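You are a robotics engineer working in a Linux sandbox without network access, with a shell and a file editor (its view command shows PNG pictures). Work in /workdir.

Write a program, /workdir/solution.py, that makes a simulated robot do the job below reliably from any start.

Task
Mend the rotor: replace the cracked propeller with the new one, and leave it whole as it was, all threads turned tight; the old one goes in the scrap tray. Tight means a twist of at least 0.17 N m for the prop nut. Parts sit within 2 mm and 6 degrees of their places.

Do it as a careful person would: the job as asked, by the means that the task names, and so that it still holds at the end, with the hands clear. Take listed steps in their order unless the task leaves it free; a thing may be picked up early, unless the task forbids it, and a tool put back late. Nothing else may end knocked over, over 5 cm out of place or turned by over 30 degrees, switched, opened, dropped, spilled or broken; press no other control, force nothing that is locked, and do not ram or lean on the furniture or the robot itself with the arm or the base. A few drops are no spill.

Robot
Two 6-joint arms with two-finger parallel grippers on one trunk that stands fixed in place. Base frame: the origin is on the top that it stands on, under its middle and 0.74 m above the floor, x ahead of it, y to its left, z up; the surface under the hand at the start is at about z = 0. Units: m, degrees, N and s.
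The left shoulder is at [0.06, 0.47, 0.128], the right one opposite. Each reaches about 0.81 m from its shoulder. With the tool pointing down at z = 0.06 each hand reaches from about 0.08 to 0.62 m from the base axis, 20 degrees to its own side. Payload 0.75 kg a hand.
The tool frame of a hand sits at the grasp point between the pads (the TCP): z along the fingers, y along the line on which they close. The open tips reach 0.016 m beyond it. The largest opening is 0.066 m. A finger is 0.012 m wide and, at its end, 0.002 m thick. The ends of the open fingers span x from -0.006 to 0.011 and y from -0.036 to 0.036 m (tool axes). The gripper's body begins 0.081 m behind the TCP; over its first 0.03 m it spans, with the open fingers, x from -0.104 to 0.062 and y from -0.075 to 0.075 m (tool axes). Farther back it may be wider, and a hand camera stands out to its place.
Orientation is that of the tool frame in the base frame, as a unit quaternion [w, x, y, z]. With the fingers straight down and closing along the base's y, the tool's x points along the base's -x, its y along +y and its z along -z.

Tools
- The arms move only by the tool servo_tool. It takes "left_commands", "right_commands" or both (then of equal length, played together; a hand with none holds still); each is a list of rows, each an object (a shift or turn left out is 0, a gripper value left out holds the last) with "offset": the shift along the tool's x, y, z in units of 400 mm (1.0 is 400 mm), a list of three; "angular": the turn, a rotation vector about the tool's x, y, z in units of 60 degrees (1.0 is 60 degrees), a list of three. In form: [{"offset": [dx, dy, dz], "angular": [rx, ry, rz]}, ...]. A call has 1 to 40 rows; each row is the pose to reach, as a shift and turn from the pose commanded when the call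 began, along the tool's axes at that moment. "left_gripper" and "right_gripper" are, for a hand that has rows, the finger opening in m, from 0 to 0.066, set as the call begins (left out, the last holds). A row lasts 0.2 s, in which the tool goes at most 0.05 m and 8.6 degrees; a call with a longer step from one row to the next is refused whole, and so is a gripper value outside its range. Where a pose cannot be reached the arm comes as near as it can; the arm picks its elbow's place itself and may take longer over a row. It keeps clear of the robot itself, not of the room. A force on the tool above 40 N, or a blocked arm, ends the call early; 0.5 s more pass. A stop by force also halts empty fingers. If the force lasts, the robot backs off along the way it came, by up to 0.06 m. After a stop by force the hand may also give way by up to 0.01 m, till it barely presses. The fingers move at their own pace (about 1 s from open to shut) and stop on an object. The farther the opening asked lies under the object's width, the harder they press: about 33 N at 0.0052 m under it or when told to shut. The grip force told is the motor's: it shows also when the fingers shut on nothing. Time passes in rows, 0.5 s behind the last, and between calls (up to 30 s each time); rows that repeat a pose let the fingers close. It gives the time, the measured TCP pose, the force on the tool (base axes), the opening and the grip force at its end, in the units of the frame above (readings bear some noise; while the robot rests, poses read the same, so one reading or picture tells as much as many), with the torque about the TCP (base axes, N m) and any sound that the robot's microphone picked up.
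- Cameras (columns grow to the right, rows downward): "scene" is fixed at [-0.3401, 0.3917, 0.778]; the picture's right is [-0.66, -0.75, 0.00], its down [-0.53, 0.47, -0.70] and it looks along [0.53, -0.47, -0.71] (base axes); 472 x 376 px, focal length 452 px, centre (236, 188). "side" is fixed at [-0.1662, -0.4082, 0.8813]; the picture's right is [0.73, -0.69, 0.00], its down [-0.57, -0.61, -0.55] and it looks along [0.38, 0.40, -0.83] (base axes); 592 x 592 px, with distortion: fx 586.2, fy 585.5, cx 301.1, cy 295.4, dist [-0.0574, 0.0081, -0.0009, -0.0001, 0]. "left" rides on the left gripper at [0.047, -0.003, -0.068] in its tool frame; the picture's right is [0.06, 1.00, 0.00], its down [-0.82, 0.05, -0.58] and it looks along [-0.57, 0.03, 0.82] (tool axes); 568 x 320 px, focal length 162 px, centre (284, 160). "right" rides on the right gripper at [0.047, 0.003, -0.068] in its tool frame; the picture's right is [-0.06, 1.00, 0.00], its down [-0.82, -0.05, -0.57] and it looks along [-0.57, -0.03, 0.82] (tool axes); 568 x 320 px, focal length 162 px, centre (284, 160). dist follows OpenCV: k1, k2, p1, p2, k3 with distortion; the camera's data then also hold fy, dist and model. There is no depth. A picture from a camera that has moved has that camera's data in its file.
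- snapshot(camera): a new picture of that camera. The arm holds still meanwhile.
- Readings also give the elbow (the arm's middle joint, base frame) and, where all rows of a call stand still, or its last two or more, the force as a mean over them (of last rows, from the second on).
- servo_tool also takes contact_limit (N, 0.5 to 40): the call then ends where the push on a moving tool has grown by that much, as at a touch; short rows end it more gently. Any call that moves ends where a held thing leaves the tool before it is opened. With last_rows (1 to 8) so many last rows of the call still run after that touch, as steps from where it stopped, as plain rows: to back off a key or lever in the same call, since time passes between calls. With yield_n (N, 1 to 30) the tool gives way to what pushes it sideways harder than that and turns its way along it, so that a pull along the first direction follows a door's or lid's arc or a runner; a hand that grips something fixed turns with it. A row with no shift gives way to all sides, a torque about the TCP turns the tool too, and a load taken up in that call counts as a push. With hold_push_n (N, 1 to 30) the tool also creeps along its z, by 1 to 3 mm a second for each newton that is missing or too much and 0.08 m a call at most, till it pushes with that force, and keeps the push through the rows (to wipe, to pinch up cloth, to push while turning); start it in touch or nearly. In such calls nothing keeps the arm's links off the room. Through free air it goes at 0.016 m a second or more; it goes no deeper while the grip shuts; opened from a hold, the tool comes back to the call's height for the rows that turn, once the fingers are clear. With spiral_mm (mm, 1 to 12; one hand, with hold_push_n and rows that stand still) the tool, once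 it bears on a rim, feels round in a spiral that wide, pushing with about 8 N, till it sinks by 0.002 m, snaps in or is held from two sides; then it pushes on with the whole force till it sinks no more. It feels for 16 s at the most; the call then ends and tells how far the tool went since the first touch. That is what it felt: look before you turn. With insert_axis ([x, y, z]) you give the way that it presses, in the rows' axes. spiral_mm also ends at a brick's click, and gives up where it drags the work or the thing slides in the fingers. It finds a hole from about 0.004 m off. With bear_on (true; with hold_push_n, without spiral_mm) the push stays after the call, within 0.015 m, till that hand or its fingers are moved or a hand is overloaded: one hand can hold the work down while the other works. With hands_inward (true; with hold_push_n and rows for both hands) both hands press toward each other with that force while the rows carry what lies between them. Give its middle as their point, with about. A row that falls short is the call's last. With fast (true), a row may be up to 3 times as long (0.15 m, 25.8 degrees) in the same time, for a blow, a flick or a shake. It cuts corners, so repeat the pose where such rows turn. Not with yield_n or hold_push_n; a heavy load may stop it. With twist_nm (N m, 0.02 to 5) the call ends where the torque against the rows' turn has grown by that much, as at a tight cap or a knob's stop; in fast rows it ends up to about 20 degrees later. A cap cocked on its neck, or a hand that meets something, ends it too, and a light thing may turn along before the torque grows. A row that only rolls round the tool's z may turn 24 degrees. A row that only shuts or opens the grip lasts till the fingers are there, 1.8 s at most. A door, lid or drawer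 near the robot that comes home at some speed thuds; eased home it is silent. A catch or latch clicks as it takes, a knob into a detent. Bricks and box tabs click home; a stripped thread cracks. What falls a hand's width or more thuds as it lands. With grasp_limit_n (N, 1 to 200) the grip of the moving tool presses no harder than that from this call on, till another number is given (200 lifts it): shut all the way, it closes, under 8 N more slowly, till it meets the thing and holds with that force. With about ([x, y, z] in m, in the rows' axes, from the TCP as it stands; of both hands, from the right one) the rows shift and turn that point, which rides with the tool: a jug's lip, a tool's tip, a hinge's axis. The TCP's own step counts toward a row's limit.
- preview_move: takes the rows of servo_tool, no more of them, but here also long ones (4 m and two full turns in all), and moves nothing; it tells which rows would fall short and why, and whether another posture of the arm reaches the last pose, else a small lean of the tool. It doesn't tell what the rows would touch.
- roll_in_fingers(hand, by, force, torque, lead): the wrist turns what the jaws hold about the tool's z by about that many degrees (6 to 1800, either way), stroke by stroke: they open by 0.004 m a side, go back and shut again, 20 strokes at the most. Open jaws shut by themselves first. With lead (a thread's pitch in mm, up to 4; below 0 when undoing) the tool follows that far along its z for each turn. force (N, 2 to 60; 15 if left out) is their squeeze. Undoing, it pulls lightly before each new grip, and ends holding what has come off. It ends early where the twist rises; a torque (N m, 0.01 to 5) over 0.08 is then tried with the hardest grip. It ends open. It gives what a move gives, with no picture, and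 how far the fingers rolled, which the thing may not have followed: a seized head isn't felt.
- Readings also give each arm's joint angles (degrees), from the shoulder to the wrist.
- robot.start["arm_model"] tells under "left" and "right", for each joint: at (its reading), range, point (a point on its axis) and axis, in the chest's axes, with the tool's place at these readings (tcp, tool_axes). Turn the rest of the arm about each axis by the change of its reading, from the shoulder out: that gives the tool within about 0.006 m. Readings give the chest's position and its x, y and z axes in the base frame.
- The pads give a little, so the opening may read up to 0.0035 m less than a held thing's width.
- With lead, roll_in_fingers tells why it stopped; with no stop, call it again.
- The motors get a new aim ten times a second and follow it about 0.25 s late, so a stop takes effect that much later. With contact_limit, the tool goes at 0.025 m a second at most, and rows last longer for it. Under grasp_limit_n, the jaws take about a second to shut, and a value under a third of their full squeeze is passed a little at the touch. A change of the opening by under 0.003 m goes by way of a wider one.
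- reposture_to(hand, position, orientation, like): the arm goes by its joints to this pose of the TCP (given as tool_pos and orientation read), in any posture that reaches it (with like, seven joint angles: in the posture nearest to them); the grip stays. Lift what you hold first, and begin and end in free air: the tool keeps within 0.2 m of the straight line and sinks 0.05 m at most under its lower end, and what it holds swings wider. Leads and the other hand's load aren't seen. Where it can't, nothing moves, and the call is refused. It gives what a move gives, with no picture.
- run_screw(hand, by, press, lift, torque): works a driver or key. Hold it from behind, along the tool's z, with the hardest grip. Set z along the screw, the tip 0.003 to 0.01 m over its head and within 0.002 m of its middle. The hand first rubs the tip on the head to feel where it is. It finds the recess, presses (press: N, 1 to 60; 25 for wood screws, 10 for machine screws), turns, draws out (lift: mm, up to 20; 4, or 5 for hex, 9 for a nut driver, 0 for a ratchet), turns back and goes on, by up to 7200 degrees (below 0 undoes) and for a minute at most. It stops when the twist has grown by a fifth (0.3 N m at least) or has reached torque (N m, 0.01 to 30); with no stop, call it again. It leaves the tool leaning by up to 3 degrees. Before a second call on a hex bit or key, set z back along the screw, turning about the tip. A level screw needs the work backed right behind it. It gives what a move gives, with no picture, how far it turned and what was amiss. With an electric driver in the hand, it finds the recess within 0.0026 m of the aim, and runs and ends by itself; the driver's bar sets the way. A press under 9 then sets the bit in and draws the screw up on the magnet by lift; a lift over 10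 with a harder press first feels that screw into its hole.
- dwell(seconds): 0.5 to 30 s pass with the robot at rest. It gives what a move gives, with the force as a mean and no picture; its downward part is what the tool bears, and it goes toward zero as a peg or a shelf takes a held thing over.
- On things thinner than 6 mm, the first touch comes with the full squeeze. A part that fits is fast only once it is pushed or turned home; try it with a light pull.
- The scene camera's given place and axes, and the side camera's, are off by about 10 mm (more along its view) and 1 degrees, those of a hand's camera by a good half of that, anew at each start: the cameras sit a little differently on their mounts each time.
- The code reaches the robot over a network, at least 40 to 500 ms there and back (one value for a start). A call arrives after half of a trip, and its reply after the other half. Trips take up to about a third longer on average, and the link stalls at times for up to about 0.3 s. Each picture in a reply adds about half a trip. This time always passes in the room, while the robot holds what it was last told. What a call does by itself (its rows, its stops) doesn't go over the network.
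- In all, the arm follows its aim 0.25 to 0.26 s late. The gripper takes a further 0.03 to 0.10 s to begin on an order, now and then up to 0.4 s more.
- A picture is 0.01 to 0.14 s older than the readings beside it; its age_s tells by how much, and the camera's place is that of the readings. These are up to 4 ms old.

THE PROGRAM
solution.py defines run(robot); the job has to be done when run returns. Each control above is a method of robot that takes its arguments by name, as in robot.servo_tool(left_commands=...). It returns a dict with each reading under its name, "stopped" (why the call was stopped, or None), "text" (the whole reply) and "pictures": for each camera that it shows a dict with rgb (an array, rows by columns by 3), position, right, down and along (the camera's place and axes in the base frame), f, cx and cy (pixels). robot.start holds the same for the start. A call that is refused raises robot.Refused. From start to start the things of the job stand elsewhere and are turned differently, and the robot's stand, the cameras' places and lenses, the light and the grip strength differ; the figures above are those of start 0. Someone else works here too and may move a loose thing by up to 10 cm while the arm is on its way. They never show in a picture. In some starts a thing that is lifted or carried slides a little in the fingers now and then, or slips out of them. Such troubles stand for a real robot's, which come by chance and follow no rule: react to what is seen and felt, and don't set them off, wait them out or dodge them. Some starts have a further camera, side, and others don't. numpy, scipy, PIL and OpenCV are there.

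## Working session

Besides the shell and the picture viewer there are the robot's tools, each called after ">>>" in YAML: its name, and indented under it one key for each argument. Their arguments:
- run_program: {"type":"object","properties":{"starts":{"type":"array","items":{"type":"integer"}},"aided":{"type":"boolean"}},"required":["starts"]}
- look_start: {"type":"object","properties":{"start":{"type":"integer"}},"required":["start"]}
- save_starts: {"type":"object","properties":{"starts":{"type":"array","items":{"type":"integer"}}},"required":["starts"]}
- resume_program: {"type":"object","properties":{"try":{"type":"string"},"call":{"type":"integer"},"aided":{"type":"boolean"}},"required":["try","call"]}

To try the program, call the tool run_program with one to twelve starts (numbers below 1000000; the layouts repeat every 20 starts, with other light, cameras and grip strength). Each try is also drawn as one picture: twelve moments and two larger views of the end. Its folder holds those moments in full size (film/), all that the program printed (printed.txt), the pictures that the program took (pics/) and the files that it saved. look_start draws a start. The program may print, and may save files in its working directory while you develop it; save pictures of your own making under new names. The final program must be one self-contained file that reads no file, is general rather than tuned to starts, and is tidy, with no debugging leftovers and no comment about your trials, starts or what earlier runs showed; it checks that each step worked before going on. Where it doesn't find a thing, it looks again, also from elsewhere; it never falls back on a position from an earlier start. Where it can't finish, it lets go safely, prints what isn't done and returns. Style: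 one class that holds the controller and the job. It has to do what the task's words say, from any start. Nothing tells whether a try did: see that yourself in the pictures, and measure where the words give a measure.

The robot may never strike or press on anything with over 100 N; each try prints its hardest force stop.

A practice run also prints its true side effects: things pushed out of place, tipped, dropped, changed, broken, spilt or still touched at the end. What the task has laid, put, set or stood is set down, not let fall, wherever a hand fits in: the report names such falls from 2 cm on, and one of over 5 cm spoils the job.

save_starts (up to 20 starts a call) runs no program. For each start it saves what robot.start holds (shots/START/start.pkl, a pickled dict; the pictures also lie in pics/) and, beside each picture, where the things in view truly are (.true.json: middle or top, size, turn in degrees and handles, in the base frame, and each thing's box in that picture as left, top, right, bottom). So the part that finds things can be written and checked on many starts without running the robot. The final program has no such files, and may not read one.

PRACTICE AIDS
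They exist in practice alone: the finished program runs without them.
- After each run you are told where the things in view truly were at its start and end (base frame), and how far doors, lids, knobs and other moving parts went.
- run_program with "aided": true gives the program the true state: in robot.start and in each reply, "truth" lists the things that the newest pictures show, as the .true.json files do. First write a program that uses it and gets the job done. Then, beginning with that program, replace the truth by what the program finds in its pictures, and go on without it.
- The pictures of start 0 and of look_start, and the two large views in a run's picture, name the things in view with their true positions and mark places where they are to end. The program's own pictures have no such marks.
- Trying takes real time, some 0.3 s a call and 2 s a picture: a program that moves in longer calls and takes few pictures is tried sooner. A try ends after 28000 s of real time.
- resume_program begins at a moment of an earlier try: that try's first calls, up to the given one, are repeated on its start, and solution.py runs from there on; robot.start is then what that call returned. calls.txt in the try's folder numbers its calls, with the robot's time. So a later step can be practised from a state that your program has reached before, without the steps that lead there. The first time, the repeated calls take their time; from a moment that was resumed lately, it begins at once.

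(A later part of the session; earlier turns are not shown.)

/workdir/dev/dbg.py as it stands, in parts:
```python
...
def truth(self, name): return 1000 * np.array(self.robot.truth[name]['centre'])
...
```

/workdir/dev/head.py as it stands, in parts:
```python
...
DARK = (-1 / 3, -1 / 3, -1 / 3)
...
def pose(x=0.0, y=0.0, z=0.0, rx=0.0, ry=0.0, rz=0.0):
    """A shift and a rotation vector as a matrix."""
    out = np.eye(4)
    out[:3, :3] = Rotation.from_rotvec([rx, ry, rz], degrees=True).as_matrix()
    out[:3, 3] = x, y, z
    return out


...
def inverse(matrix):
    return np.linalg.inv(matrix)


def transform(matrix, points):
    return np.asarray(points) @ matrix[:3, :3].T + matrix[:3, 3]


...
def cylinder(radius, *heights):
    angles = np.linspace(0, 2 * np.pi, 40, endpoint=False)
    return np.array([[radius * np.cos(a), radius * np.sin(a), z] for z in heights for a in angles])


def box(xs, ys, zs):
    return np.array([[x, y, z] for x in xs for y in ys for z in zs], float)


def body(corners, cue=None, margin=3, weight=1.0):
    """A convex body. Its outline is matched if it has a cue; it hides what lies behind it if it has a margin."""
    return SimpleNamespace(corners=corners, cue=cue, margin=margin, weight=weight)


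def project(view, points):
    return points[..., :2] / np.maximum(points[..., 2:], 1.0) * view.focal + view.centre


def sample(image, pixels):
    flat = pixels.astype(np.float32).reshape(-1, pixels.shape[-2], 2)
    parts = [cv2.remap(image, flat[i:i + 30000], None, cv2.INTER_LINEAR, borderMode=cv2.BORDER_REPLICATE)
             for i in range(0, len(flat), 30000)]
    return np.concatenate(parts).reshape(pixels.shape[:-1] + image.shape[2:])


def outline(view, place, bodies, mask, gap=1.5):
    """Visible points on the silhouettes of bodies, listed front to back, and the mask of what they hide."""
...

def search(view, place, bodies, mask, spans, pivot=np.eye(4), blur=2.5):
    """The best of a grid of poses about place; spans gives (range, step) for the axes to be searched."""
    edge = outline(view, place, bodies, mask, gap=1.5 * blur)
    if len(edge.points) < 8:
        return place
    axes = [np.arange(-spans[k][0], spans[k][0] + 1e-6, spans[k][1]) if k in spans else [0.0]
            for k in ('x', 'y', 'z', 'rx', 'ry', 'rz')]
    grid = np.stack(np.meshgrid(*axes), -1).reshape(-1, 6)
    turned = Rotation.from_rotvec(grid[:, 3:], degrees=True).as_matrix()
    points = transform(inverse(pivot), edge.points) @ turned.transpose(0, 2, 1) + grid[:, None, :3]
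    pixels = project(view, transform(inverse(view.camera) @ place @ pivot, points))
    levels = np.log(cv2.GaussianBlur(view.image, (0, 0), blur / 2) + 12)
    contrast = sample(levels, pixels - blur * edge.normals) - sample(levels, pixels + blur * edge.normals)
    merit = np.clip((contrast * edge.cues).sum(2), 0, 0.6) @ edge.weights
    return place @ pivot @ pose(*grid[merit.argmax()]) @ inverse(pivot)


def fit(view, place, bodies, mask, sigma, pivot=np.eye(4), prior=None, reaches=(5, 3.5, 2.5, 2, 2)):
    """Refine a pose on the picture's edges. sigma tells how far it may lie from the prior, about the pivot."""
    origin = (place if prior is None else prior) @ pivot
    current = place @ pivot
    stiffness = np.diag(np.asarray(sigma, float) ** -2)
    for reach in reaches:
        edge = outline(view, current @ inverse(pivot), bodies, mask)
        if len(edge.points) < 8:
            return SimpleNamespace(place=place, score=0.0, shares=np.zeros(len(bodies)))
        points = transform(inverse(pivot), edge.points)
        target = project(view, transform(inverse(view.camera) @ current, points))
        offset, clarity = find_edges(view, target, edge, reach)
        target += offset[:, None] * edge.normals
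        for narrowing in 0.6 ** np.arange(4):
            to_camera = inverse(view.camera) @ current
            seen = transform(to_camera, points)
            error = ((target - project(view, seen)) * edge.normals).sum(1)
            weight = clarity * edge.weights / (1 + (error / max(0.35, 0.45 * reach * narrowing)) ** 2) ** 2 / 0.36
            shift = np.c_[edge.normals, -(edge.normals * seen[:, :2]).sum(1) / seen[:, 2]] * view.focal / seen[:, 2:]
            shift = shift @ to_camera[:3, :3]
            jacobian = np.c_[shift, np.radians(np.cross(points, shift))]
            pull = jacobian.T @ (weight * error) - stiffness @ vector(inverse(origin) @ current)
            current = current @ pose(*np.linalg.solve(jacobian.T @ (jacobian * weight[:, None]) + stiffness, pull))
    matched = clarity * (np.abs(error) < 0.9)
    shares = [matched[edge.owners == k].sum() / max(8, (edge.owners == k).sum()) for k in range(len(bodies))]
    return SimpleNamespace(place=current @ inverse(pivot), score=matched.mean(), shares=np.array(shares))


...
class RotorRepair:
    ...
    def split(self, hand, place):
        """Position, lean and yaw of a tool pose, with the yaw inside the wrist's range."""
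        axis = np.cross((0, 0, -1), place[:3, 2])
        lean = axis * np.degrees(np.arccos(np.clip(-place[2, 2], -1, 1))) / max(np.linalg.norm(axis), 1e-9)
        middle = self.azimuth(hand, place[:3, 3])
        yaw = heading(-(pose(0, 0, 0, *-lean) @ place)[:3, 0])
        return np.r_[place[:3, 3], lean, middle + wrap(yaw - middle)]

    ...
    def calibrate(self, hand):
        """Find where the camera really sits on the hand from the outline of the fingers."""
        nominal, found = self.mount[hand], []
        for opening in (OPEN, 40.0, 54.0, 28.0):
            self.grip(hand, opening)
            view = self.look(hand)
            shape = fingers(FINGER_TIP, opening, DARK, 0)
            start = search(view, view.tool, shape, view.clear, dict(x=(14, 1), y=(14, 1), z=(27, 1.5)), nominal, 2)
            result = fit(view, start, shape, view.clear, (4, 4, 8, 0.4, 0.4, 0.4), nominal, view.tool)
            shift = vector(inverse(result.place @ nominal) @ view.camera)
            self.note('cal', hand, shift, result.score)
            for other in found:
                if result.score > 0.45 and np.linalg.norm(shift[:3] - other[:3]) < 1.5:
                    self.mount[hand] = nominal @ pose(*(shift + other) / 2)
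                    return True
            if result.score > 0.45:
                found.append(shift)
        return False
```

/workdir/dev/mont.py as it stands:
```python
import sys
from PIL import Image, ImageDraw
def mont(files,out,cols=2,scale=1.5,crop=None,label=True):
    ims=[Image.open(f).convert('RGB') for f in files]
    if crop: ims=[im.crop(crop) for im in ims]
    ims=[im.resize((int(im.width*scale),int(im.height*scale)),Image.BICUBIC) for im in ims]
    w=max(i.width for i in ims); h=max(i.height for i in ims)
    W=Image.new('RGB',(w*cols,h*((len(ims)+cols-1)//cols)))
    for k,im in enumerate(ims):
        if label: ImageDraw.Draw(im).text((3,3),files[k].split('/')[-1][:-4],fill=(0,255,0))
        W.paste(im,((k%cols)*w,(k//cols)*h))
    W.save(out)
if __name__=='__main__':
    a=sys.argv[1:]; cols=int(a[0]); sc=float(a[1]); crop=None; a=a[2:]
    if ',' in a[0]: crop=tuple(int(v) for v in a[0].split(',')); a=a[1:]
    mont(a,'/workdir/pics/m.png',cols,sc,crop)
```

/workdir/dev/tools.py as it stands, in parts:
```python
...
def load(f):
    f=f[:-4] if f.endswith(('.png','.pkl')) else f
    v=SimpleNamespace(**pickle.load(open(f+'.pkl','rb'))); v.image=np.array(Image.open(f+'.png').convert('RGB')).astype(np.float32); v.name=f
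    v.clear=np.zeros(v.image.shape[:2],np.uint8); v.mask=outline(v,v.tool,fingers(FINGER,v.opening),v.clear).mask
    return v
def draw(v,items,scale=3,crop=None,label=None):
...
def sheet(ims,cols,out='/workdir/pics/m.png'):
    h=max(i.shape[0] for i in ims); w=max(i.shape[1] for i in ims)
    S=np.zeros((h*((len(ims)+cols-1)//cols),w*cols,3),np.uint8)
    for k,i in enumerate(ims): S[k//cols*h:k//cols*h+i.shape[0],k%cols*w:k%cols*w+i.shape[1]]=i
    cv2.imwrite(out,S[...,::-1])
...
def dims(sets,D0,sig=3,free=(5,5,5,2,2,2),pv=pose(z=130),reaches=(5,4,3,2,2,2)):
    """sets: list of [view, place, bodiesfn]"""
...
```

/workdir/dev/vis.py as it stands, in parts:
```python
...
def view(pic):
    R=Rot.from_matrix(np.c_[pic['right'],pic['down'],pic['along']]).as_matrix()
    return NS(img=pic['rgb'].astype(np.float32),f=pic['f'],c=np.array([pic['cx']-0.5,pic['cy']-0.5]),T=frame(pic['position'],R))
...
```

>>> run_program:
  starts: [20,21,22,23,24,25,26,27,28,29,30,31]
  aided: true

```text
start 20: the program ran to its end; ended at 38 s after 27 calls; force stops 0; side effects: none; picture: runs/012_start20/film.png
truly, at the start (base frame, m): new propeller middle [0.142, -0.246, 0.007], turned -161.0 degrees; prop washer middle [0.2, 0.01, 0.13], turned -90.0 degrees; prop nut middle [0.2, 0.01, 0.144], turned -90.0 degrees; cracked propeller middle [0.2, 0.01, 0.119], turned -90.0 degrees; scrap tray top [0.255, 0.26, 0.004], turned -90.0 degrees; scrap tray middle [0.255, 0.26, 0.014], turned -90.0 degrees; peg board middle [0.23, -0.23, 0.008], turned -90.0 degrees; leaflet middle [0.494, -0.093, 0.133], turned -84.0 degrees
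truly, at the end (base frame, m): new propeller middle [0.142, -0.246, 0.007], turned -161.0 degrees; prop washer middle [0.2, 0.01, 0.13], turned -90.0 degrees; prop nut middle [0.2, 0.01, 0.144], turned -90.0 degrees; cracked propeller middle [0.2, 0.01, 0.119], turned -90.0 degrees; scrap tray top [0.255, 0.26, 0.004], turned -90.0 degrees; peg board middle [0.23, -0.23, 0.008], turned -90.0 degrees; scrap tray middle [0.255, 0.26, 0.014], turned -90.0 degrees; leaflet middle [0.494, -0.093, 0.133], turned -84.0 degrees

start 21: the program ran to its end; ended at 32 s after 27 calls; force stops 0; side effects: none; picture: runs/012_start21/film.png
truly, at the start (base frame, m): new propeller middle [0.215, -0.311, 0.012], turned -57.0 degrees; prop washer middle [0.25, 0.01, 0.13], turned -90.0 degrees; prop nut middle [0.25, 0.01, 0.144], turned -90.0 degrees; cracked propeller middle [0.25, 0.01, 0.119], turned -90.0 degrees; scrap tray top [0.305, 0.26, 0.004], turned -90.0 degrees; leaflet middle [0.516, -0.077, 0.133], turned -93.0 degrees; scrap tray middle [0.305, 0.26, 0.014], turned -90.0 degrees; peg board middle [0.254, -0.269, 0.008], turned -65.0 degrees
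truly, at the end (base frame, m): new propeller middle [0.215, -0.311, 0.012], turned -57.0 degrees; prop washer middle [0.25, 0.01, 0.13], turned -90.0 degrees; prop nut middle [0.25, 0.01, 0.144], turned -90.0 degrees; cracked propeller middle [0.25, 0.01, 0.119], turned -90.0 degrees; scrap tray top [0.305, 0.26, 0.004], turned -90.0 degrees; peg board middle [0.254, -0.269, 0.008], turned -65.0 degrees; scrap tray middle [0.305, 0.26, 0.014], turned -90.0 degrees; leaflet middle [0.516, -0.077, 0.133], turned -93.0 degrees

start 22: the program ran to its end; ended at 36 s after 27 calls; force stops 0; side effects: none; picture: runs/012_start22/film.png
truly, at the start (base frame, m): new propeller middle [0.12, -0.27, 0.007], turned 61.0 degrees; prop washer middle [0.3, -0.04, 0.13], turned -90.0 degrees; prop nut middle [0.3, -0.04, 0.144], turned -90.0 degrees; cracked propeller middle [0.3, -0.04, 0.119], turned -90.0 degrees; scrap tray top [0.355, 0.21, 0.004], turned -90.0 degrees; peg board middle [0.192, -0.231, 0.008], turned -66.0 degrees; scrap tray middle [0.355, 0.21, 0.014], turned -90.0 degrees; leaflet middle [0.567, -0.2, 0.133], turned -77.0 degrees
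truly, at the end (base frame, m): new propeller middle [0.12, -0.27, 0.007], turned 61.0 degrees; prop washer middle [0.3, -0.04, 0.13], turned -90.0 degrees; prop nut middle [0.3, -0.04, 0.144], turned -90.0 degrees; cracked propeller middle [0.3, -0.04, 0.119], turned -90.0 degrees; scrap tray top [0.355, 0.21, 0.004], turned -90.0 degrees; peg board middle [0.192, -0.231, 0.008], turned -66.0 degrees; scrap tray middle [0.355, 0.21, 0.014], turned -90.0 degrees

start 23: the program ran to its end; ended at 34 s after 27 calls; force stops 0; side effects: none; picture: runs/012_start23/film.png
truly, at the start (base frame, m): new propeller middle [0.229, -0.357, 0.013], turned 68.0 degrees; prop washer middle [0.2, 0.01, 0.13], turned -90.0 degrees; prop nut middle [0.2, 0.01, 0.144], turned -90.0 degrees; cracked propeller middle [0.2, 0.01, 0.119], turned -90.0 degrees; scrap tray top [0.255, 0.26, 0.004], turned -90.0 degrees; leaflet middle [0.534, -0.101, 0.133], turned -90.0 degrees; scrap tray middle [0.255, 0.26, 0.014], turned -90.0 degrees; peg board middle [0.173, -0.288, 0.008], turned -82.0 degrees
truly, at the end (base frame, m): new propeller middle [0.229, -0.357, 0.013], turned 68.0 degrees; prop washer middle [0.2, 0.01, 0.13], turned -90.0 degrees; prop nut middle [0.2, 0.01, 0.144], turned -90.0 degrees; cracked propeller middle [0.2, 0.01, 0.119], turned -90.0 degrees; scrap tray top [0.255, 0.26, 0.004], turned -90.0 degrees; peg board middle [0.173, -0.288, 0.008], turned -82.0 degrees; scrap tray middle [0.255, 0.26, 0.014], turned -90.0 degrees; leaflet middle [0.534, -0.101, 0.133], turned -90.0 degrees

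start 24: the program ran to its end; ended at 43 s after 27 calls; force stops 0; side effects: none; picture: runs/012_start24/film.png
truly, at the start (base frame, m): new propeller middle [0.253, -0.274, 0.012], turned -136.0 degrees; prop washer middle [0.3, 0.06, 0.13], turned -90.0 degrees; prop nut middle [0.3, 0.06, 0.144], turned -90.0 degrees; cracked propeller middle [0.3, 0.06, 0.119], turned -90.0 degrees; scrap tray top [0.355, 0.31, 0.004], turned -90.0 degrees; scrap tray middle [0.355, 0.31, 0.014], turned -90.0 degrees; peg board middle [0.311, -0.202, 0.008], turned -107.0 degrees; leaflet middle [0.661, 0.139, 0.133], turned -91.0 degrees
truly, at the end (base frame, m): new propeller middle [0.253, -0.274, 0.012], turned -136.0 degrees; prop washer middle [0.3, 0.06, 0.13], turned -90.0 degrees; prop nut middle [0.3, 0.06, 0.144], turned -90.0 degrees; cracked propeller middle [0.3, 0.06, 0.119], turned -90.0 degrees; scrap tray top [0.355, 0.31, 0.004], turned -90.0 degrees; peg board middle [0.311, -0.202, 0.008], turned -107.0 degrees; scrap tray middle [0.355, 0.31, 0.014], turned -90.0 degrees

start 25: the program ran to its end; ended at 39 s after 27 calls; force stops 0; side effects: none; picture: runs/012_start25/film.png
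truly, at the start (base frame, m): new propeller middle [0.312, -0.189, 0.007], turned -53.0 degrees; prop washer middle [0.2, -0.04, 0.13], turned -90.0 degrees; prop nut middle [0.2, -0.04, 0.144], turned -90.0 degrees; cracked propeller middle [0.2, -0.04, 0.119], turned -90.0 degrees; scrap tray top [0.255, 0.21, 0.004], turned -90.0 degrees; scrap tray middle [0.255, 0.21, 0.014], turned -90.0 degrees; peg board middle [0.23, -0.28, 0.008], turned -90.0 degrees; leaflet middle [0.523, -0.225, 0.133], turned -90.0 degrees
truly, at the end (base frame, m): new propeller middle [0.312, -0.189, 0.007], turned -53.0 degrees; prop washer middle [0.2, -0.04, 0.13], turned -90.0 degrees; prop nut middle [0.2, -0.04, 0.144], turned -90.0 degrees; cracked propeller middle [0.2, -0.04, 0.119], turned -90.0 degrees; scrap tray top [0.255, 0.21, 0.004], turned -90.0 degrees; peg board middle [0.23, -0.28, 0.008], turned -90.0 degrees; leaflet middle [0.523, -0.225, 0.133], turned -90.0 degrees; scrap tray middle [0.255, 0.21, 0.014], turned -90.0 degrees

start 26: the program ran to its end; ended at 34 s after 27 calls; force stops 0; side effects: none; picture: runs/012_start26/film.png
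truly, at the start (base frame, m): new propeller middle [0.228, -0.335, 0.013], turned 33.0 degrees; prop washer middle [0.25, 0.01, 0.13], turned -90.0 degrees; prop nut middle [0.25, 0.01, 0.144], turned -90.0 degrees; cracked propeller middle [0.25, 0.01, 0.119], turned -90.0 degrees; scrap tray top [0.305, 0.26, 0.004], turned -90.0 degrees; scrap tray middle [0.305, 0.26, 0.014], turned -90.0 degrees; peg board middle [0.169, -0.296, 0.008], turned -66.0 degrees; leaflet middle [0.586, -0.087, 0.133], turned -91.0 degrees
truly, at the end (base frame, m): new propeller middle [0.228, -0.335, 0.013], turned 33.0 degrees; prop washer middle [0.25, 0.01, 0.13], turned -90.0 degrees; prop nut middle [0.25, 0.01, 0.144], turned -90.0 degrees; cracked propeller middle [0.25, 0.01, 0.119], turned -90.0 degrees; scrap tray top [0.305, 0.26, 0.004], turned -90.0 degrees; peg board middle [0.169, -0.296, 0.008], turned -66.0 degrees; scrap tray middle [0.305, 0.26, 0.014], turned -90.0 degrees

start 27: the program ran to its end; ended at 34 s after 27 calls; force stops 0; side effects: none; picture: runs/012_start27/film.png
truly, at the start (base frame, m): new propeller middle [0.158, -0.248, 0.013], turned -64.0 degrees; prop washer middle [0.2, -0.04, 0.13], turned -90.0 degrees; prop nut middle [0.2, -0.04, 0.144], turned -90.0 degrees; cracked propeller middle [0.2, -0.04, 0.119], turned -90.0 degrees; scrap tray top [0.255, 0.21, 0.004], turned -90.0 degrees; leaflet middle [0.467, -0.16, 0.133], turned -95.0 degrees; scrap tray middle [0.255, 0.21, 0.014], turned -90.0 degrees; peg board middle [0.148, -0.301, 0.008], turned -106.0 degrees
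truly, at the end (base frame, m): new propeller middle [0.158, -0.248, 0.013], turned -64.0 degrees; prop washer middle [0.2, -0.04, 0.13], turned -90.0 degrees; prop nut middle [0.2, -0.04, 0.144], turned -90.0 degrees; cracked propeller middle [0.2, -0.04, 0.119], turned -90.0 degrees; scrap tray top [0.255, 0.21, 0.004], turned -90.0 degrees; peg board middle [0.148, -0.301, 0.008], turned -106.0 degrees; scrap tray middle [0.255, 0.21, 0.014], turned -90.0 degrees; leaflet middle [0.467, -0.16, 0.133], turned -95.0 degrees

start 28: the program ran to its end; ended at 47 s after 27 calls; force stops 0; side effects: none; picture: runs/012_start28/film.png
truly, at the start (base frame, m): new propeller middle [0.228, -0.301, 0.012], turned 91.0 degrees; prop washer middle [0.25, 0.01, 0.13], turned -90.0 degrees; prop nut middle [0.25, 0.01, 0.144], turned -90.0 degrees; cracked propeller middle [0.25, 0.01, 0.119], turned -90.0 degrees; scrap tray top [0.305, 0.26, 0.004], turned -90.0 degrees; peg board middle [0.231, -0.214, 0.008], turned -84.0 degrees; leaflet middle [0.511, -0.127, 0.133], turned -101.0 degrees; scrap tray middle [0.305, 0.26, 0.014], turned -90.0 degrees
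truly, at the end (base frame, m): new propeller middle [0.228, -0.301, 0.012], turned 91.0 degrees; prop washer middle [0.25, 0.01, 0.13], turned -90.0 degrees; prop nut middle [0.25, 0.01, 0.144], turned -90.0 degrees; cracked propeller middle [0.25, 0.01, 0.119], turned -90.0 degrees; scrap tray top [0.305, 0.26, 0.004], turned -90.0 degrees; peg board middle [0.231, -0.214, 0.008], turned -84.0 degrees; scrap tray middle [0.305, 0.26, 0.014], turned -90.0 degrees; leaflet middle [0.511, -0.127, 0.133], turned -101.0 degrees

start 29: the program ran to its end; ended at 40 s after 29 calls; force stops 0; side effects: none; picture: runs/012_start29/film.png
truly, at the start (base frame, m): new propeller middle [0.177, -0.235, 0.013], turned 177.0 degrees; prop washer middle [0.2, 0.01, 0.13], turned -90.0 degrees; prop nut middle [0.2, 0.01, 0.144], turned -90.0 degrees; cracked propeller middle [0.2, 0.01, 0.119], turned -90.0 degrees; scrap tray top [0.255, 0.26, 0.004], turned -90.0 degrees; leaflet middle [0.487, -0.137, 0.133], turned -89.0 degrees; peg board middle [0.154, -0.162, 0.008], turned -72.0 degrees; scrap tray middle [0.255, 0.26, 0.014], turned -90.0 degrees
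truly, at the end (base frame, m): new propeller middle [0.177, -0.235, 0.013], turned 177.0 degrees; prop washer middle [0.2, 0.01, 0.13], turned -90.0 degrees; prop nut middle [0.2, 0.01, 0.144], turned -90.0 degrees; cracked propeller middle [0.2, 0.01, 0.119], turned -90.0 degrees; scrap tray top [0.255, 0.26, 0.004], turned -90.0 degrees; peg board middle [0.154, -0.162, 0.008], turned -72.0 degrees; scrap tray middle [0.255, 0.26, 0.014], turned -90.0 degrees; leaflet middle [0.487, -0.137, 0.133], turned -89.0 degrees

start 30: the program ran to its end; ended at 35 s after 27 calls; force stops 0; side effects: none; picture: runs/012_start30/film.png
truly, at the start (base frame, m): new propeller middle [0.233, -0.239, 0.013], turned -176.0 degrees; prop washer middle [0.3, -0.04, 0.13], turned -90.0 degrees; prop nut middle [0.3, -0.04, 0.144], turned -90.0 degrees; cracked propeller middle [0.3, -0.04, 0.119], turned -90.0 degrees; scrap tray top [0.355, 0.21, 0.004], turned -90.0 degrees; peg board middle [0.279, -0.205, 0.008], turned -95.0 degrees; scrap tray middle [0.355, 0.21, 0.014], turned -90.0 degrees; leaflet middle [0.586, -0.113, 0.133], turned -79.0 degrees
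truly, at the end (base frame, m): new propeller middle [0.233, -0.239, 0.013], turned -176.0 degrees; prop washer middle [0.3, -0.04, 0.13], turned -90.0 degrees; prop nut middle [0.3, -0.04, 0.144], turned -90.0 degrees; cracked propeller middle [0.3, -0.04, 0.119], turned -90.0 degrees; scrap tray top [0.355, 0.21, 0.004], turned -90.0 degrees; peg board middle [0.279, -0.205, 0.008], turned -95.0 degrees; scrap tray middle [0.355, 0.21, 0.014], turned -90.0 degrees; leaflet middle [0.586, -0.113, 0.133], turned -79.0 degrees

start 31: the program ran to its end; ended at 34 s after 27 calls; force stops 0; side effects: none; picture: runs/012_start31/film.png
truly, at the start (base frame, m): new propeller middle [0.148, -0.304, 0.007], turned 148.0 degrees; prop washer middle [0.25, 0.01, 0.13], turned -90.0 degrees; prop nut middle [0.25, 0.01, 0.144], turned -90.0 degrees; cracked propeller middle [0.25, 0.01, 0.119], turned -90.0 degrees; scrap tray top [0.305, 0.26, 0.004], turned -90.0 degrees; peg board middle [0.28, -0.23, 0.008], turned -90.0 degrees; leaflet middle [0.514, -0.09, 0.133], turned -101.0 degrees; scrap tray middle [0.305, 0.26, 0.014], turned -90.0 degrees
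truly, at the end (base frame, m): new propeller middle [0.148, -0.304, 0.007], turned 148.0 degrees; prop washer middle [0.25, 0.01, 0.13], turned -90.0 degrees; prop nut middle [0.25, 0.01, 0.144], turned -90.0 degrees; cracked propeller middle [0.25, 0.01, 0.119], turned -90.0 degrees; scrap tray top [0.305, 0.26, 0.004], turned -90.0 degrees; peg board middle [0.28, -0.23, 0.008], turned -90.0 degrees; scrap tray middle [0.305, 0.26, 0.014], turned -90.0 degrees; leaflet middle [0.514, -0.09, 0.133], turned -101.0 degrees
```

>>> run_program:
  starts: [32,33,34,35,36,37,38,39]
  aided: true

```text
start 32: the program ran to its end; ended at 35 s after 27 calls; force stops 0; side effects: none; picture: runs/013_start32/film.png
truly, at the start (base frame, m): new propeller middle [0.312, -0.254, 0.013], turned -180.0 degrees; prop washer middle [0.3, -0.04, 0.13], turned -90.0 degrees; prop nut middle [0.3, -0.04, 0.144], turned -90.0 degrees; cracked propeller middle [0.3, -0.04, 0.119], turned -90.0 degrees; scrap tray top [0.355, 0.21, 0.004], turned -90.0 degrees; scrap tray middle [0.355, 0.21, 0.014], turned -90.0 degrees; peg board middle [0.316, -0.329, 0.008], turned -74.0 degrees; leaflet middle [0.639, -0.159, 0.133], turned -95.0 degrees
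truly, at the end (base frame, m): new propeller middle [0.312, -0.254, 0.013], turned -180.0 degrees; prop washer middle [0.3, -0.04, 0.13], turned -90.0 degrees; prop nut middle [0.3, -0.04, 0.144], turned -90.0 degrees; cracked propeller middle [0.3, -0.04, 0.119], turned -90.0 degrees; scrap tray top [0.355, 0.21, 0.004], turned -90.0 degrees; peg board middle [0.316, -0.329, 0.008], turned -74.0 degrees; scrap tray middle [0.355, 0.21, 0.014], turned -90.0 degrees; leaflet middle [0.639, -0.159, 0.133], turned -95.0 degrees

start 33: the program ran to its end; ended at 34 s after 27 calls; force stops 0; side effects: none; picture: runs/013_start33/film.png
truly, at the start (base frame, m): new propeller middle [0.195, -0.284, 0.007], turned -97.0 degrees; prop washer middle [0.3, 0.06, 0.13], turned -90.0 degrees; prop nut middle [0.3, 0.06, 0.144], turned -90.0 degrees; cracked propeller middle [0.3, 0.06, 0.119], turned -90.0 degrees; scrap tray top [0.355, 0.31, 0.004], turned -90.0 degrees; peg board middle [0.33, -0.18, 0.008], turned -90.0 degrees; leaflet middle [0.572, -0.137, 0.133], turned -111.0 degrees; scrap tray middle [0.355, 0.31, 0.014], turned -90.0 degrees
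truly, at the end (base frame, m): new propeller middle [0.198, -0.231, 0.007], turned -97.0 degrees; prop washer middle [0.3, 0.06, 0.13], turned -90.0 degrees; prop nut middle [0.3, 0.06, 0.144], turned -90.0 degrees; cracked propeller middle [0.3, 0.06, 0.119], turned -90.0 degrees; scrap tray top [0.355, 0.31, 0.004], turned -90.0 degrees; peg board middle [0.33, -0.18, 0.008], turned -90.0 degrees; scrap tray middle [0.355, 0.31, 0.014], turned -90.0 degrees; leaflet middle [0.572, -0.137, 0.133], turned -111.0 degrees

start 34: the program ran to its end; ended at 32 s after 27 calls; force stops 0; side effects: none; picture: runs/013_start34/film.png
truly, at the start (base frame, m): new propeller middle [0.323, -0.377, 0.007], turned -4.0 degrees; prop washer middle [0.25, 0.01, 0.13], turned -90.0 degrees; prop nut middle [0.25, 0.01, 0.144], turned -90.0 degrees; cracked propeller middle [0.25, 0.01, 0.119], turned -90.0 degrees; scrap tray top [0.305, 0.26, 0.004], turned -90.0 degrees; peg board middle [0.28, -0.23, 0.008], turned -90.0 degrees; scrap tray middle [0.305, 0.26, 0.014], turned -90.0 degrees; leaflet middle [0.607, -0.018, 0.133], turned -88.0 degrees
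truly, at the end (base frame, m): new propeller middle [0.323, -0.377, 0.007], turned -4.0 degrees; prop washer middle [0.25, 0.01, 0.13], turned -90.0 degrees; prop nut middle [0.25, 0.01, 0.144], turned -90.0 degrees; cracked propeller middle [0.25, 0.01, 0.119], turned -90.0 degrees; scrap tray top [0.305, 0.26, 0.004], turned -90.0 degrees; peg board middle [0.28, -0.23, 0.008], turned -90.0 degrees; scrap tray middle [0.305, 0.26, 0.014], turned -90.0 degrees

start 35: the program ran to its end; ended at 33 s after 27 calls; force stops 0; side effects: none; picture: runs/013_start35/film.png
truly, at the start (base frame, m): new propeller middle [0.221, -0.251, 0.013], turned 136.0 degrees; prop washer middle [0.15, 0.01, 0.13], turned -90.0 degrees; prop nut middle [0.15, 0.01, 0.144], turned -90.0 degrees; cracked propeller middle [0.15, 0.01, 0.119], turned -90.0 degrees; scrap tray top [0.205, 0.26, 0.004], turned -90.0 degrees; leaflet middle [0.471, -0.135, 0.133], turned -87.0 degrees; peg board middle [0.201, -0.186, 0.008], turned -95.0 degrees; scrap tray middle [0.205, 0.26, 0.014], turned -90.0 degrees
truly, at the end (base frame, m): new propeller middle [0.221, -0.251, 0.013], turned 136.0 degrees; prop washer middle [0.15, 0.01, 0.13], turned -90.0 degrees; prop nut middle [0.15, 0.01, 0.144], turned -90.0 degrees; cracked propeller middle [0.15, 0.01, 0.119], turned -90.0 degrees; scrap tray top [0.205, 0.26, 0.004], turned -90.0 degrees; peg board middle [0.201, -0.186, 0.008], turned -95.0 degrees; leaflet middle [0.471, -0.135, 0.133], turned -87.0 degrees; scrap tray middle [0.205, 0.26, 0.014], turned -90.0 degrees

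start 36: the program ran to its end; ended at 32 s after 27 calls; force stops 0; side effects: none; picture: runs/013_start36/film.png
truly, at the start (base frame, m): new propeller middle [0.245, -0.204, 0.01], turned 114.0 degrees; prop washer middle [0.15, 0.01, 0.13], turned -90.0 degrees; prop nut middle [0.15, 0.01, 0.144], turned -90.0 degrees; cracked propeller middle [0.15, 0.01, 0.119], turned -90.0 degrees; scrap tray top [0.205, 0.26, 0.004], turned -90.0 degrees; leaflet middle [0.462, -0.12, 0.133], turned -93.0 degrees; scrap tray middle [0.205, 0.26, 0.014], turned -90.0 degrees; peg board middle [0.18, -0.23, 0.008], turned -90.0 degrees
truly, at the end (base frame, m): new propeller middle [0.245, -0.204, 0.01], turned 114.0 degrees; prop washer middle [0.15, 0.01, 0.13], turned -90.0 degrees; prop nut middle [0.15, 0.01, 0.144], turned -90.0 degrees; cracked propeller middle [0.15, 0.01, 0.119], turned -90.0 degrees; scrap tray top [0.205, 0.26, 0.004], turned -90.0 degrees; peg board middle [0.18, -0.23, 0.008], turned -90.0 degrees; leaflet middle [0.462, -0.12, 0.133], turned -93.0 degrees; scrap tray middle [0.205, 0.26, 0.014], turned -90.0 degrees

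start 37: the program ran to its end; ended at 42 s after 27 calls; force stops 0; side effects: none; picture: runs/013_start37/film.png
truly, at the start (base frame, m): new propeller middle [0.243, -0.265, 0.011], turned 62.0 degrees; prop washer middle [0.1, -0.09, 0.13], turned -90.0 degrees; prop nut middle [0.1, -0.09, 0.144], turned -90.0 degrees; cracked propeller middle [0.1, -0.09, 0.119], turned -90.0 degrees; scrap tray top [0.155, 0.16, 0.004], turned -90.0 degrees; leaflet middle [0.451, -0.138, 0.133], turned -94.0 degrees; peg board middle [0.173, -0.322, 0.008], turned -103.0 degrees
truly, at the end (base frame, m): new propeller middle [0.243, -0.265, 0.011], turned 62.0 degrees; prop washer middle [0.1, -0.09, 0.13], turned -90.0 degrees; prop nut middle [0.1, -0.09, 0.144], turned -90.0 degrees; cracked propeller middle [0.1, -0.09, 0.119], turned -90.0 degrees; scrap tray top [0.155, 0.16, 0.004], turned -90.0 degrees; peg board middle [0.173, -0.322, 0.008], turned -103.0 degrees; leaflet middle [0.451, -0.138, 0.133], turned -94.0 degrees; scrap tray middle [0.155, 0.16, 0.014], turned -90.0 degrees

start 38: the program ran to its end; ended at 33 s after 27 calls; force stops 0; side effects: none; picture: runs/013_start38/film.png
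truly, at the start (base frame, m): new propeller middle [0.134, -0.208, 0.013], turned 56.0 degrees; prop washer middle [0.15, 0.01, 0.13], turned -90.0 degrees; prop nut middle [0.15, 0.01, 0.144], turned -90.0 degrees; cracked propeller middle [0.15, 0.01, 0.119], turned -90.0 degrees; scrap tray top [0.205, 0.26, 0.004], turned -90.0 degrees; leaflet middle [0.465, -0.056, 0.133], turned -83.0 degrees; scrap tray middle [0.205, 0.26, 0.014], turned -90.0 degrees; peg board middle [0.117, -0.241, 0.008], turned -83.0 degrees
truly, at the end (base frame, m): new propeller middle [0.134, -0.208, 0.013], turned 56.0 degrees; prop washer middle [0.15, 0.01, 0.13], turned -90.0 degrees; prop nut middle [0.15, 0.01, 0.144], turned -90.0 degrees; cracked propeller middle [0.15, 0.01, 0.119], turned -90.0 degrees; scrap tray top [0.205, 0.26, 0.004], turned -90.0 degrees; peg board middle [0.117, -0.241, 0.008], turned -83.0 degrees; scrap tray middle [0.205, 0.26, 0.014], turned -90.0 degrees; leaflet middle [0.465, -0.056, 0.133], turned -83.0 degrees

start 39: the program ran to its end; ended at 46 s after 27 calls; force stops 0; side effects: none; picture: runs/013_start39/film.png
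truly, at the start (base frame, m): new propeller middle [0.0, -0.274, 0.007], turned 79.0 degrees; prop washer middle [0.15, 0.01, 0.13], turned -90.0 degrees; prop nut middle [0.15, 0.01, 0.144], turned -90.0 degrees; cracked propeller middle [0.15, 0.01, 0.119], turned -90.0 degrees; scrap tray top [0.205, 0.26, 0.004], turned -90.0 degrees; leaflet middle [0.406, -0.159, 0.133], turned -98.0 degrees; peg board middle [0.18, -0.23, 0.008], turned -90.0 degrees; scrap tray middle [0.205, 0.26, 0.014], turned -90.0 degrees
truly, at the end (base frame, m): new propeller middle [0.0, -0.274, 0.007], turned 79.0 degrees; prop washer middle [0.15, 0.01, 0.13], turned -90.0 degrees; prop nut middle [0.15, 0.01, 0.144], turned -90.0 degrees; cracked propeller middle [0.15, 0.01, 0.119], turned -90.0 degrees; scrap tray top [0.205, 0.26, 0.004], turned -90.0 degrees; peg board middle [0.18, -0.23, 0.008], turned -90.0 degrees; scrap tray middle [0.205, 0.26, 0.014], turned -90.0 degrees; leaflet middle [0.406, -0.159, 0.133], turned -98.0 degrees
```

```bash
cd /workdir; for d in runs/01[23]_start*; do echo -n "${d##*start}: "; grep ' cal ' $d/log.txt | sed 's/.*cal //; s/\[ */[/; s/  */ /g' | awk '{printf "%s %s %s %s (%s) ", $1,$2,$3,$4,$NF}'; echo; done; python3 dev/mont.py 3 0.95 $(for s in 21 22 24 27 29 30 37 38 39; do d=$(ls -d runs/01[23]_start$s); echo $d/$(grep 'survey right' $d/log.txt | awk '{print $3}').png; done) $(for s in 22 24 37; do d=$(ls -d runs/01[23]_start$s); echo $d/$(grep 'survey left' $d/log.txt | awk '{print $3}').png; done)
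```

```text
20: left [-0.83 -7.12 -16.66 (0.63) left [-0.64 -7.03 -16.76 (0.58) right [-3.54 -2.03 -3.2 (0.59) right [-3.42 -2.1 -2.99 (0.62) 
21: left [0.3 4.04 -3.53 (0.55) left [0.38 4.17 -3.76 (0.55) right [-1.5 -2.39 -3.86 (0.59) right [-1.79 -2.01 -3.87 (0.62) 
22: left [2.58 -0.98 -6.98 (0.58) left [2.73 -1.04 -6.94 (0.61) right [3.19 3.17 -4.62 (0.59) right [3.14 3.31 -4.72 (0.60) 
23: left [3.78 -1.01 7.05 (0.57) left [3.84 -0.87 6.86 (0.56) right [0.02 -0.71 -4.58 (0.61) right [-0.02 -0.78 -4.72 (0.62) 
24: left [-3.75 1.73 3.61 (0.62) left [-3.72 1.77 3.52 (0.61) right [-7.38 -0.11 -3.09 (0.62) right [-7.34 0.02 -3.23 (0.57) 
25: left [1.19 -1.48 1.65 (0.54) left [1.18 -1.55 1.69 (0.58) right [1.68 -4.59 -1.71 (0.60) right [1.58 -4.56 -1.92 (0.55) 
26: left [2.29 -3.19 2.94 (0.56) left [2.39 -3.1 2.98 (0.59) right [2.85 -2.95 -13.22 (0.63) right [2.81 -2.9 -13.35 (0.62) 
27: left [-8.17 3.34 6.73 (0.58) left [-8.42 3.63 6.82 (0.58) right [2.71 4.03 0.92 (0.55) right [2.8 4.16 0.66 (0.61) 
28: left [-5.93 -2.66 0.69 (0.59) left [-5.75 -2.57 0.77 (0.58) right [3.95 9.67 -7.78 (0.57) right [4.05 9.54 -7.36 (0.61) 
29: left [-4.51 1.06 -9.63 (0.57) left [-2.55 -2.09 0.82 (0.45) left [-4.65 1.04 -9.67 (0.54) right [8.92 6.27 3.83 (0.56) right [9.04 6.39 3.77 (0.60) 
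30: left [4.09 5.34 -4.6 (0.55) left [4.35 5.42 -4.36 (0.58) right [-0.18 -2.92 3.34 (0.59) right [-0.16 -2.85 3.4 (0.59) 
31: left [1.06 -3.23 9.14 (0.54) left [1.03 -3.27 9.31 (0.57) right [-4.36 -0.92 -7.5 (0.57) right [-4.33 -0.83 -7.63 (0.62) 
32: left [-4.58 -9.01 2.59 (0.63) left [-4.55 -9.11 2.54 (0.62) right [2.9 -0.24 6.34 (0.60) right [2.95 -0.1 6.15 (0.61) 
33: left [1.01 6.4 1.44 (0.57) left [1.16 6.68 1.14 (0.60) right [1.86 -3.23 7.2 (0.58) right [1.89 -3.18 7.47 (0.61) 
34: left [-1.3 0.21 -6.17 (0.62) left [-1.38 0.18 -6.12 (0.58) right [-4.17 -0.92 -7.44 (0.62) right [-4.09 -1.01 -7.64 (0.61) 
35: left [2.56 4.18 -7.08 (0.55) left [2.5 4.2 -7.13 (0.56) right [-1.12 -0.45 9.73 (0.60) right [-1.11 -0.27 9.61 (0.58) 
36: left [6.66 -3.55 13.6 (0.61) left [6.75 -3.38 13.49 (0.55) right [5.55 2.37 -0.95 (0.53) right [5.56 2.88 -1. (0.54) 
37: left [0.81 4.27 -8.76 (0.55) left [0.67 4.4 -8.3 (0.55) right [-0.06 2.24 9.51 (0.60) right [0.01 2.36 9.34 (0.54) 
38: left [-3.65 -2.2 2.96 (0.54) left [-3.65 -2.11 2.76 (0.54) right [1.92 -3.76 -0.91 (0.58) right [2.16 -3.57 -1.15 (0.56) 
39: left [3.16 -2.66 -1.77 (0.54) left [3.37 -2.38 -1.75 (0.58) right [2.57 1.11 -2.33 (0.60) right [2.62 1.13 -2.35 (0.57) 
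```

View /workdir/pics/m.png

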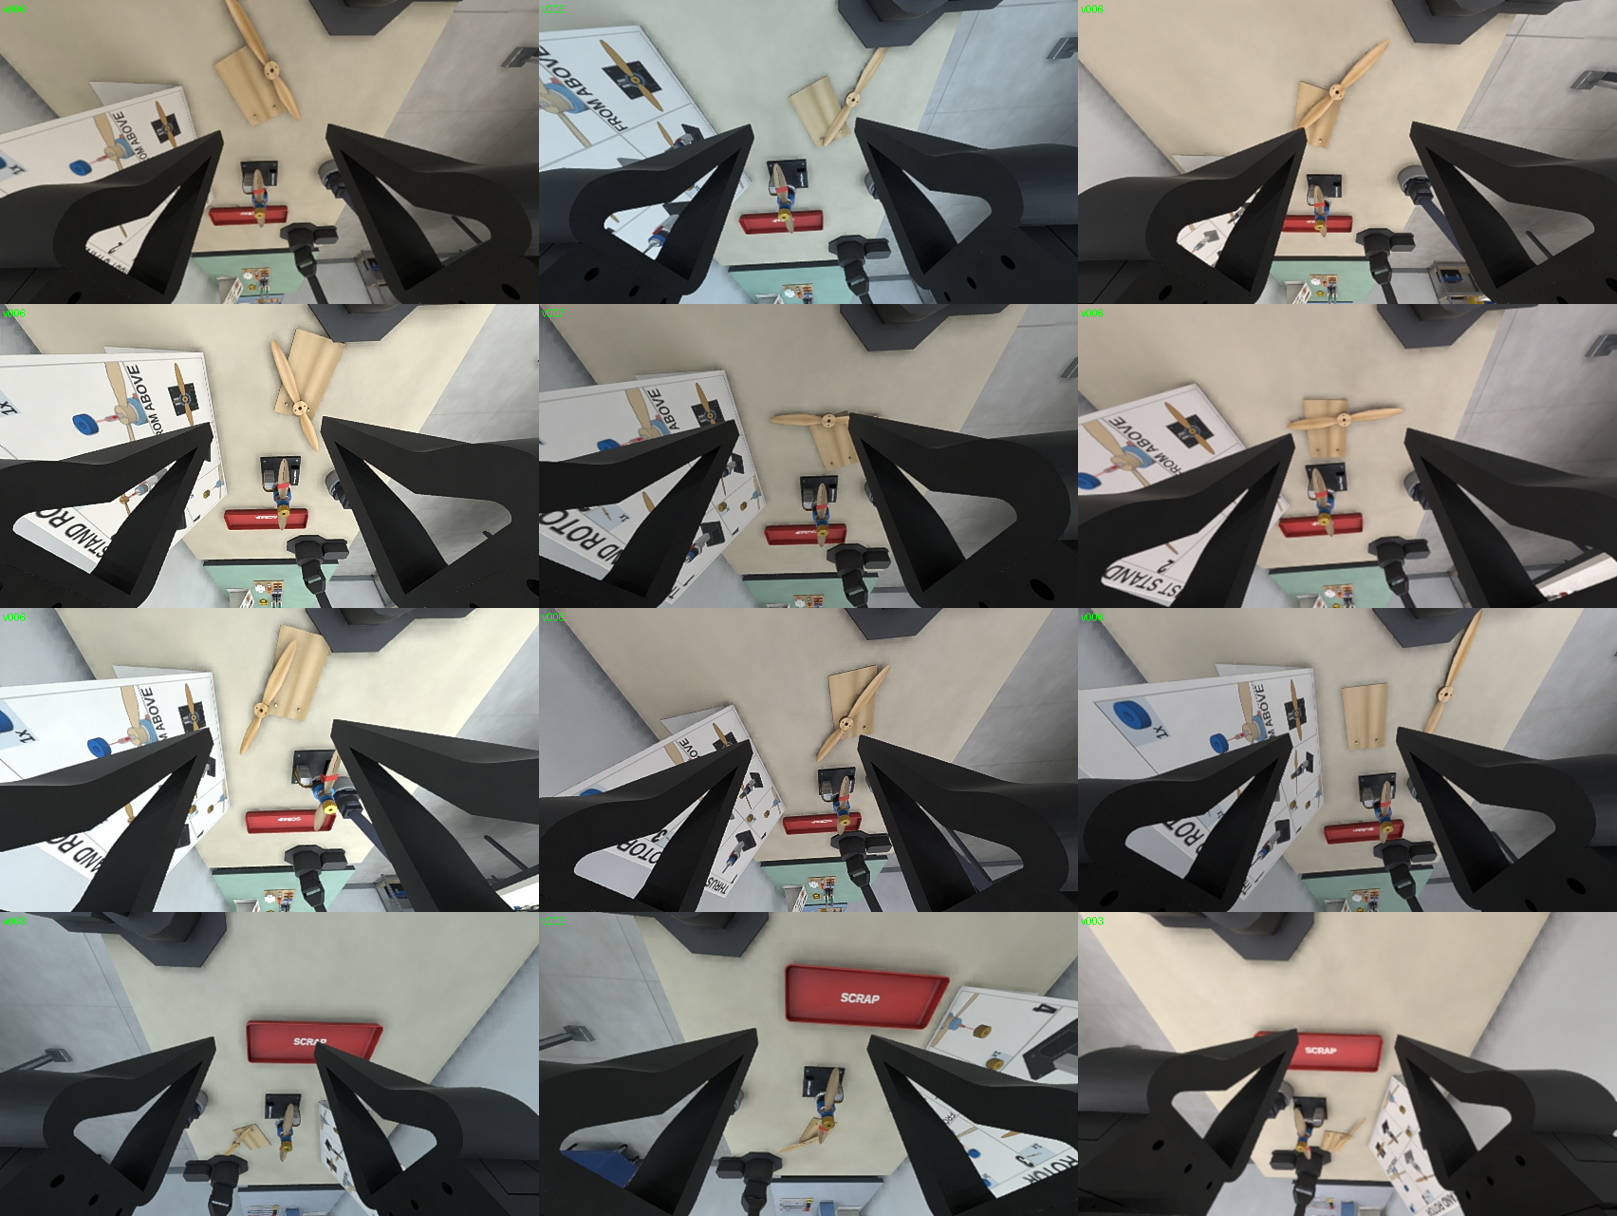

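```bash
cd /workdir; python3 - <<'EOF'
s=open('dev/head.py').read()
a=s.index('def search('); b=s.index('def fit(')
s=s[:a]+'''def search(view, place, bodies, mask, spans, pivot=np.eye(4), blur=2.5, count=1):
    """The best poses of a grid about place, 25 mm apart at least; spans gives (range, step) by axis."""
    edge = outline(view, place, bodies, mask, gap=1.5 * blur)
    if len(edge.points) < 8:
        return [place]
    axes = [np.arange(-spans[k][0], spans[k][0] + 1e-6, spans[k][1]) if k in spans else [0.0]
            for k in ('x', 'y', 'z', 'rx', 'ry', 'rz')]
    grid = np.stack(np.meshgrid(*axes), -1).reshape(-1, 6)
    levels = np.log(cv2.GaussianBlur(view.image, (0, 0), blur / 2) + 12)
    levels[view.mask > 0 if view.mask is mask else mask > 0] = np.nan
    to_camera = inverse(view.camera) @ place @ pivot
    points = transform(inverse(pivot), edge.points)
    merit = []
    for part in np.array_split(grid, len(grid) // 4000 + 1):
        turn = Rotation.from_rotvec(part[:, 3:], degrees=True).as_matrix()
        pixels = project(view, transform(to_camera, points @ turn.transpose(0, 2, 1) + part[:, None, :3]))
        contrast = sample(levels, pixels - blur * edge.normals) - sample(levels, pixels + blur * edge.normals)
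        merit.append(np.clip(np.nan_to_num((contrast * edge.cues).sum(2)), 0, 0.6) @ edge.weights)
    merit, best = np.concatenate(merit), []
    for _ in range(count):
        best.append(grid[merit.argmax()])
        merit[np.linalg.norm(grid[:, :3] - best[-1][:3], axis=1) < 25] = -1
    return [place @ pivot @ pose(*b) @ inverse(pivot) for b in best]


'''.replace("view.mask > 0 if view.mask is mask else mask > 0","mask > 0")+s[b:]
s=s.replace("dict(x=(14, 1), y=(14, 1), z=(27, 1.5)), nominal, 2)","dict(x=(14, 1), y=(14, 1), z=(27, 1.5)), nominal, 2)[0]")
open('dev/head.py','w').write(s)
EOF
cat > dev/a6.py <<'EOF'
from tools import *
import re
ST=(18,30,45,60,80,100,118,131)
D0=dict(hr=16.46,hb=4.6,pr=1.8,px=10.9,tx=0,tz=6.5,ty=140)
for r,w in zip(ST,(7,9,11,12.5,12.5,11,8.5,5)): D0.update({'a%d'%r:w,'b%d'%r:-w,'za%d'%r:6.5,'zb%d'%r:6.5})
CUE=(1.5,0.7,-1.4)
def blade(D): return np.array([[D[k+str(r)],r,D['z'+k+str(r)]] for r in ST for k in 'ab']+[[D['tx'],D['ty'],D['tz']]])
def holes(D): return [body(cylinder(D['hb'],13),DARK,0,2)]+[body(cylinder(D['pr'],13)+(s*D['px'],0,0),DARK,0,2) for s in (-1,1)]
def prop(D): return holes(D)+[body(box((-8,8),(s*12,s*19),(2,11)),None,1) for s in (-1,1)]+[body(cylinder(D['hr'],0,13),CUE,2)]+[body(blade(D)*(s,s,1),CUE,0) for s in (-1,1)]
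def views(pat):
    for d in sorted(glob.glob('/workdir/runs/01[23]_start*')):
        for l in open(d+'/log.txt'):
            if re.search(pat,l): yield load(d+'/'+l.split()[2])
if __name__=='__main__':
    sets=[]; B=prop(D0)
    for v in views('prop (100|62)'):
        t=v.truth['new propeller']; c=np.array(t['centre'])*1000
        if t['tilt']>5 or 'start33' in v.name: continue
        P=pose(c[0],c[1],c[2]-6.5,rz=t['yaw']-90)
        P=search(v,P,B[:6],v.mask,dict(x=(24,1),y=(24,1),z=(12,4)),blur=1.5)[0]
        P=search(v,P,B,v.mask,dict(rz=(8,1),rx=(8,2),z=(6,3)),pose(z=13))[0]
        r=fit(v,P,B,v.mask,(10,10,10,4,4,4),pose(z=13)); sets.append([v,r.place,prop])
    D=dims(sets,D0,{k:(1.5 if k[0]=='z' else 3) for k in D0},(10,10,10,3,3,3),pose(z=13),(5,4,3,3,2,2,2))
    pickle.dump((D,[(v.name,p) for v,p,f in sets]),open('prop.pkl','wb'))
    print(np.round(blade(D),1).tolist())
    sheet([draw(v,[(p,prop(D),v.mask)],1.5,(104,0,464,240)) for v,p,f in sets[3:27:2]],3)
EOF
cd dev; time python3 a6.py
```

```text
[0.85 0.87 0.85 0.77 0.87 0.91 0.97 0.95 0.95 0.89 0.97 0.93 0.96 0.97 0.96 0.95 0.98 0.97 0.96 0.97 0.93 0.88 0.92 0.88 0.94 0.96 0.94 0.94 0.9  0.91 0.95 0.91 0.94 0.95 0.98 0.98 0.89 0.94 0.95 0.96 0.92 0.93 0.92
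 0.96 0.96 0.94 0.95 0.94]
hr=16.01(0.03) hb=4.05(0.01) pr=1.71(0.01) px=10.50(0.03) tx=0.47(0.22) tz=6.87(0.31) ty=139.72(0.42) a18=7.23(0.06) b18=-7.37(0.06) za18=5.01(0.35) zb18=8.58(0.29) a30=9.28(0.05) b30=-9.43(0.05) za30=3.96(0.20) zb30=9.12(0.16) a45=11.26(0.07) b45=-11.32(0.07) za45=3.25(0.25) zb45=9.64(0.15) a60=13.17(0.09) b60=-13.16(0.09) za60=3.19(0.19) zb60=9.82(0.15) a80=12.20(0.12) b80=-12.08(0.12) za80=3.95(0.18) zb80=9.11(0.15) a100=10.98(0.15) b100=-10.78(0.15) za100=4.62(0.18) zb100=8.43(0.16) a118=8.49(0.18) b118=-8.18(0.18) za118=5.63(0.19) zb118=7.54(0.18) a131=5.79(0.21) b131=-5.32(0.22) za131=5.84(0.24) zb131=6.81(0.23)
[[7.2, 18.0, 5.0], [-7.4, 18.0, 8.6], [9.3, 30.0, 4.0], [-9.4, 30.0, 9.1], [11.3, 45.0, 3.2], [-11.3, 45.0, 9.6], [13.2, 60.0, 3.2], [-13.2, 60.0, 9.8], [12.2, 80.0, 4.0], [-12.1, 80.0, 9.1], [11.0, 100.0, 4.6], [-10.8, 100.0, 8.4], [8.5, 118.0, 5.6], [-8.2, 118.0, 7.5], [5.8, 131.0, 5.8], [-5.3, 131.0, 6.8], [0.5, 139.7, 6.9]]
real	0m42.823s
user	0m46.022s
sys	0m1.433s
```

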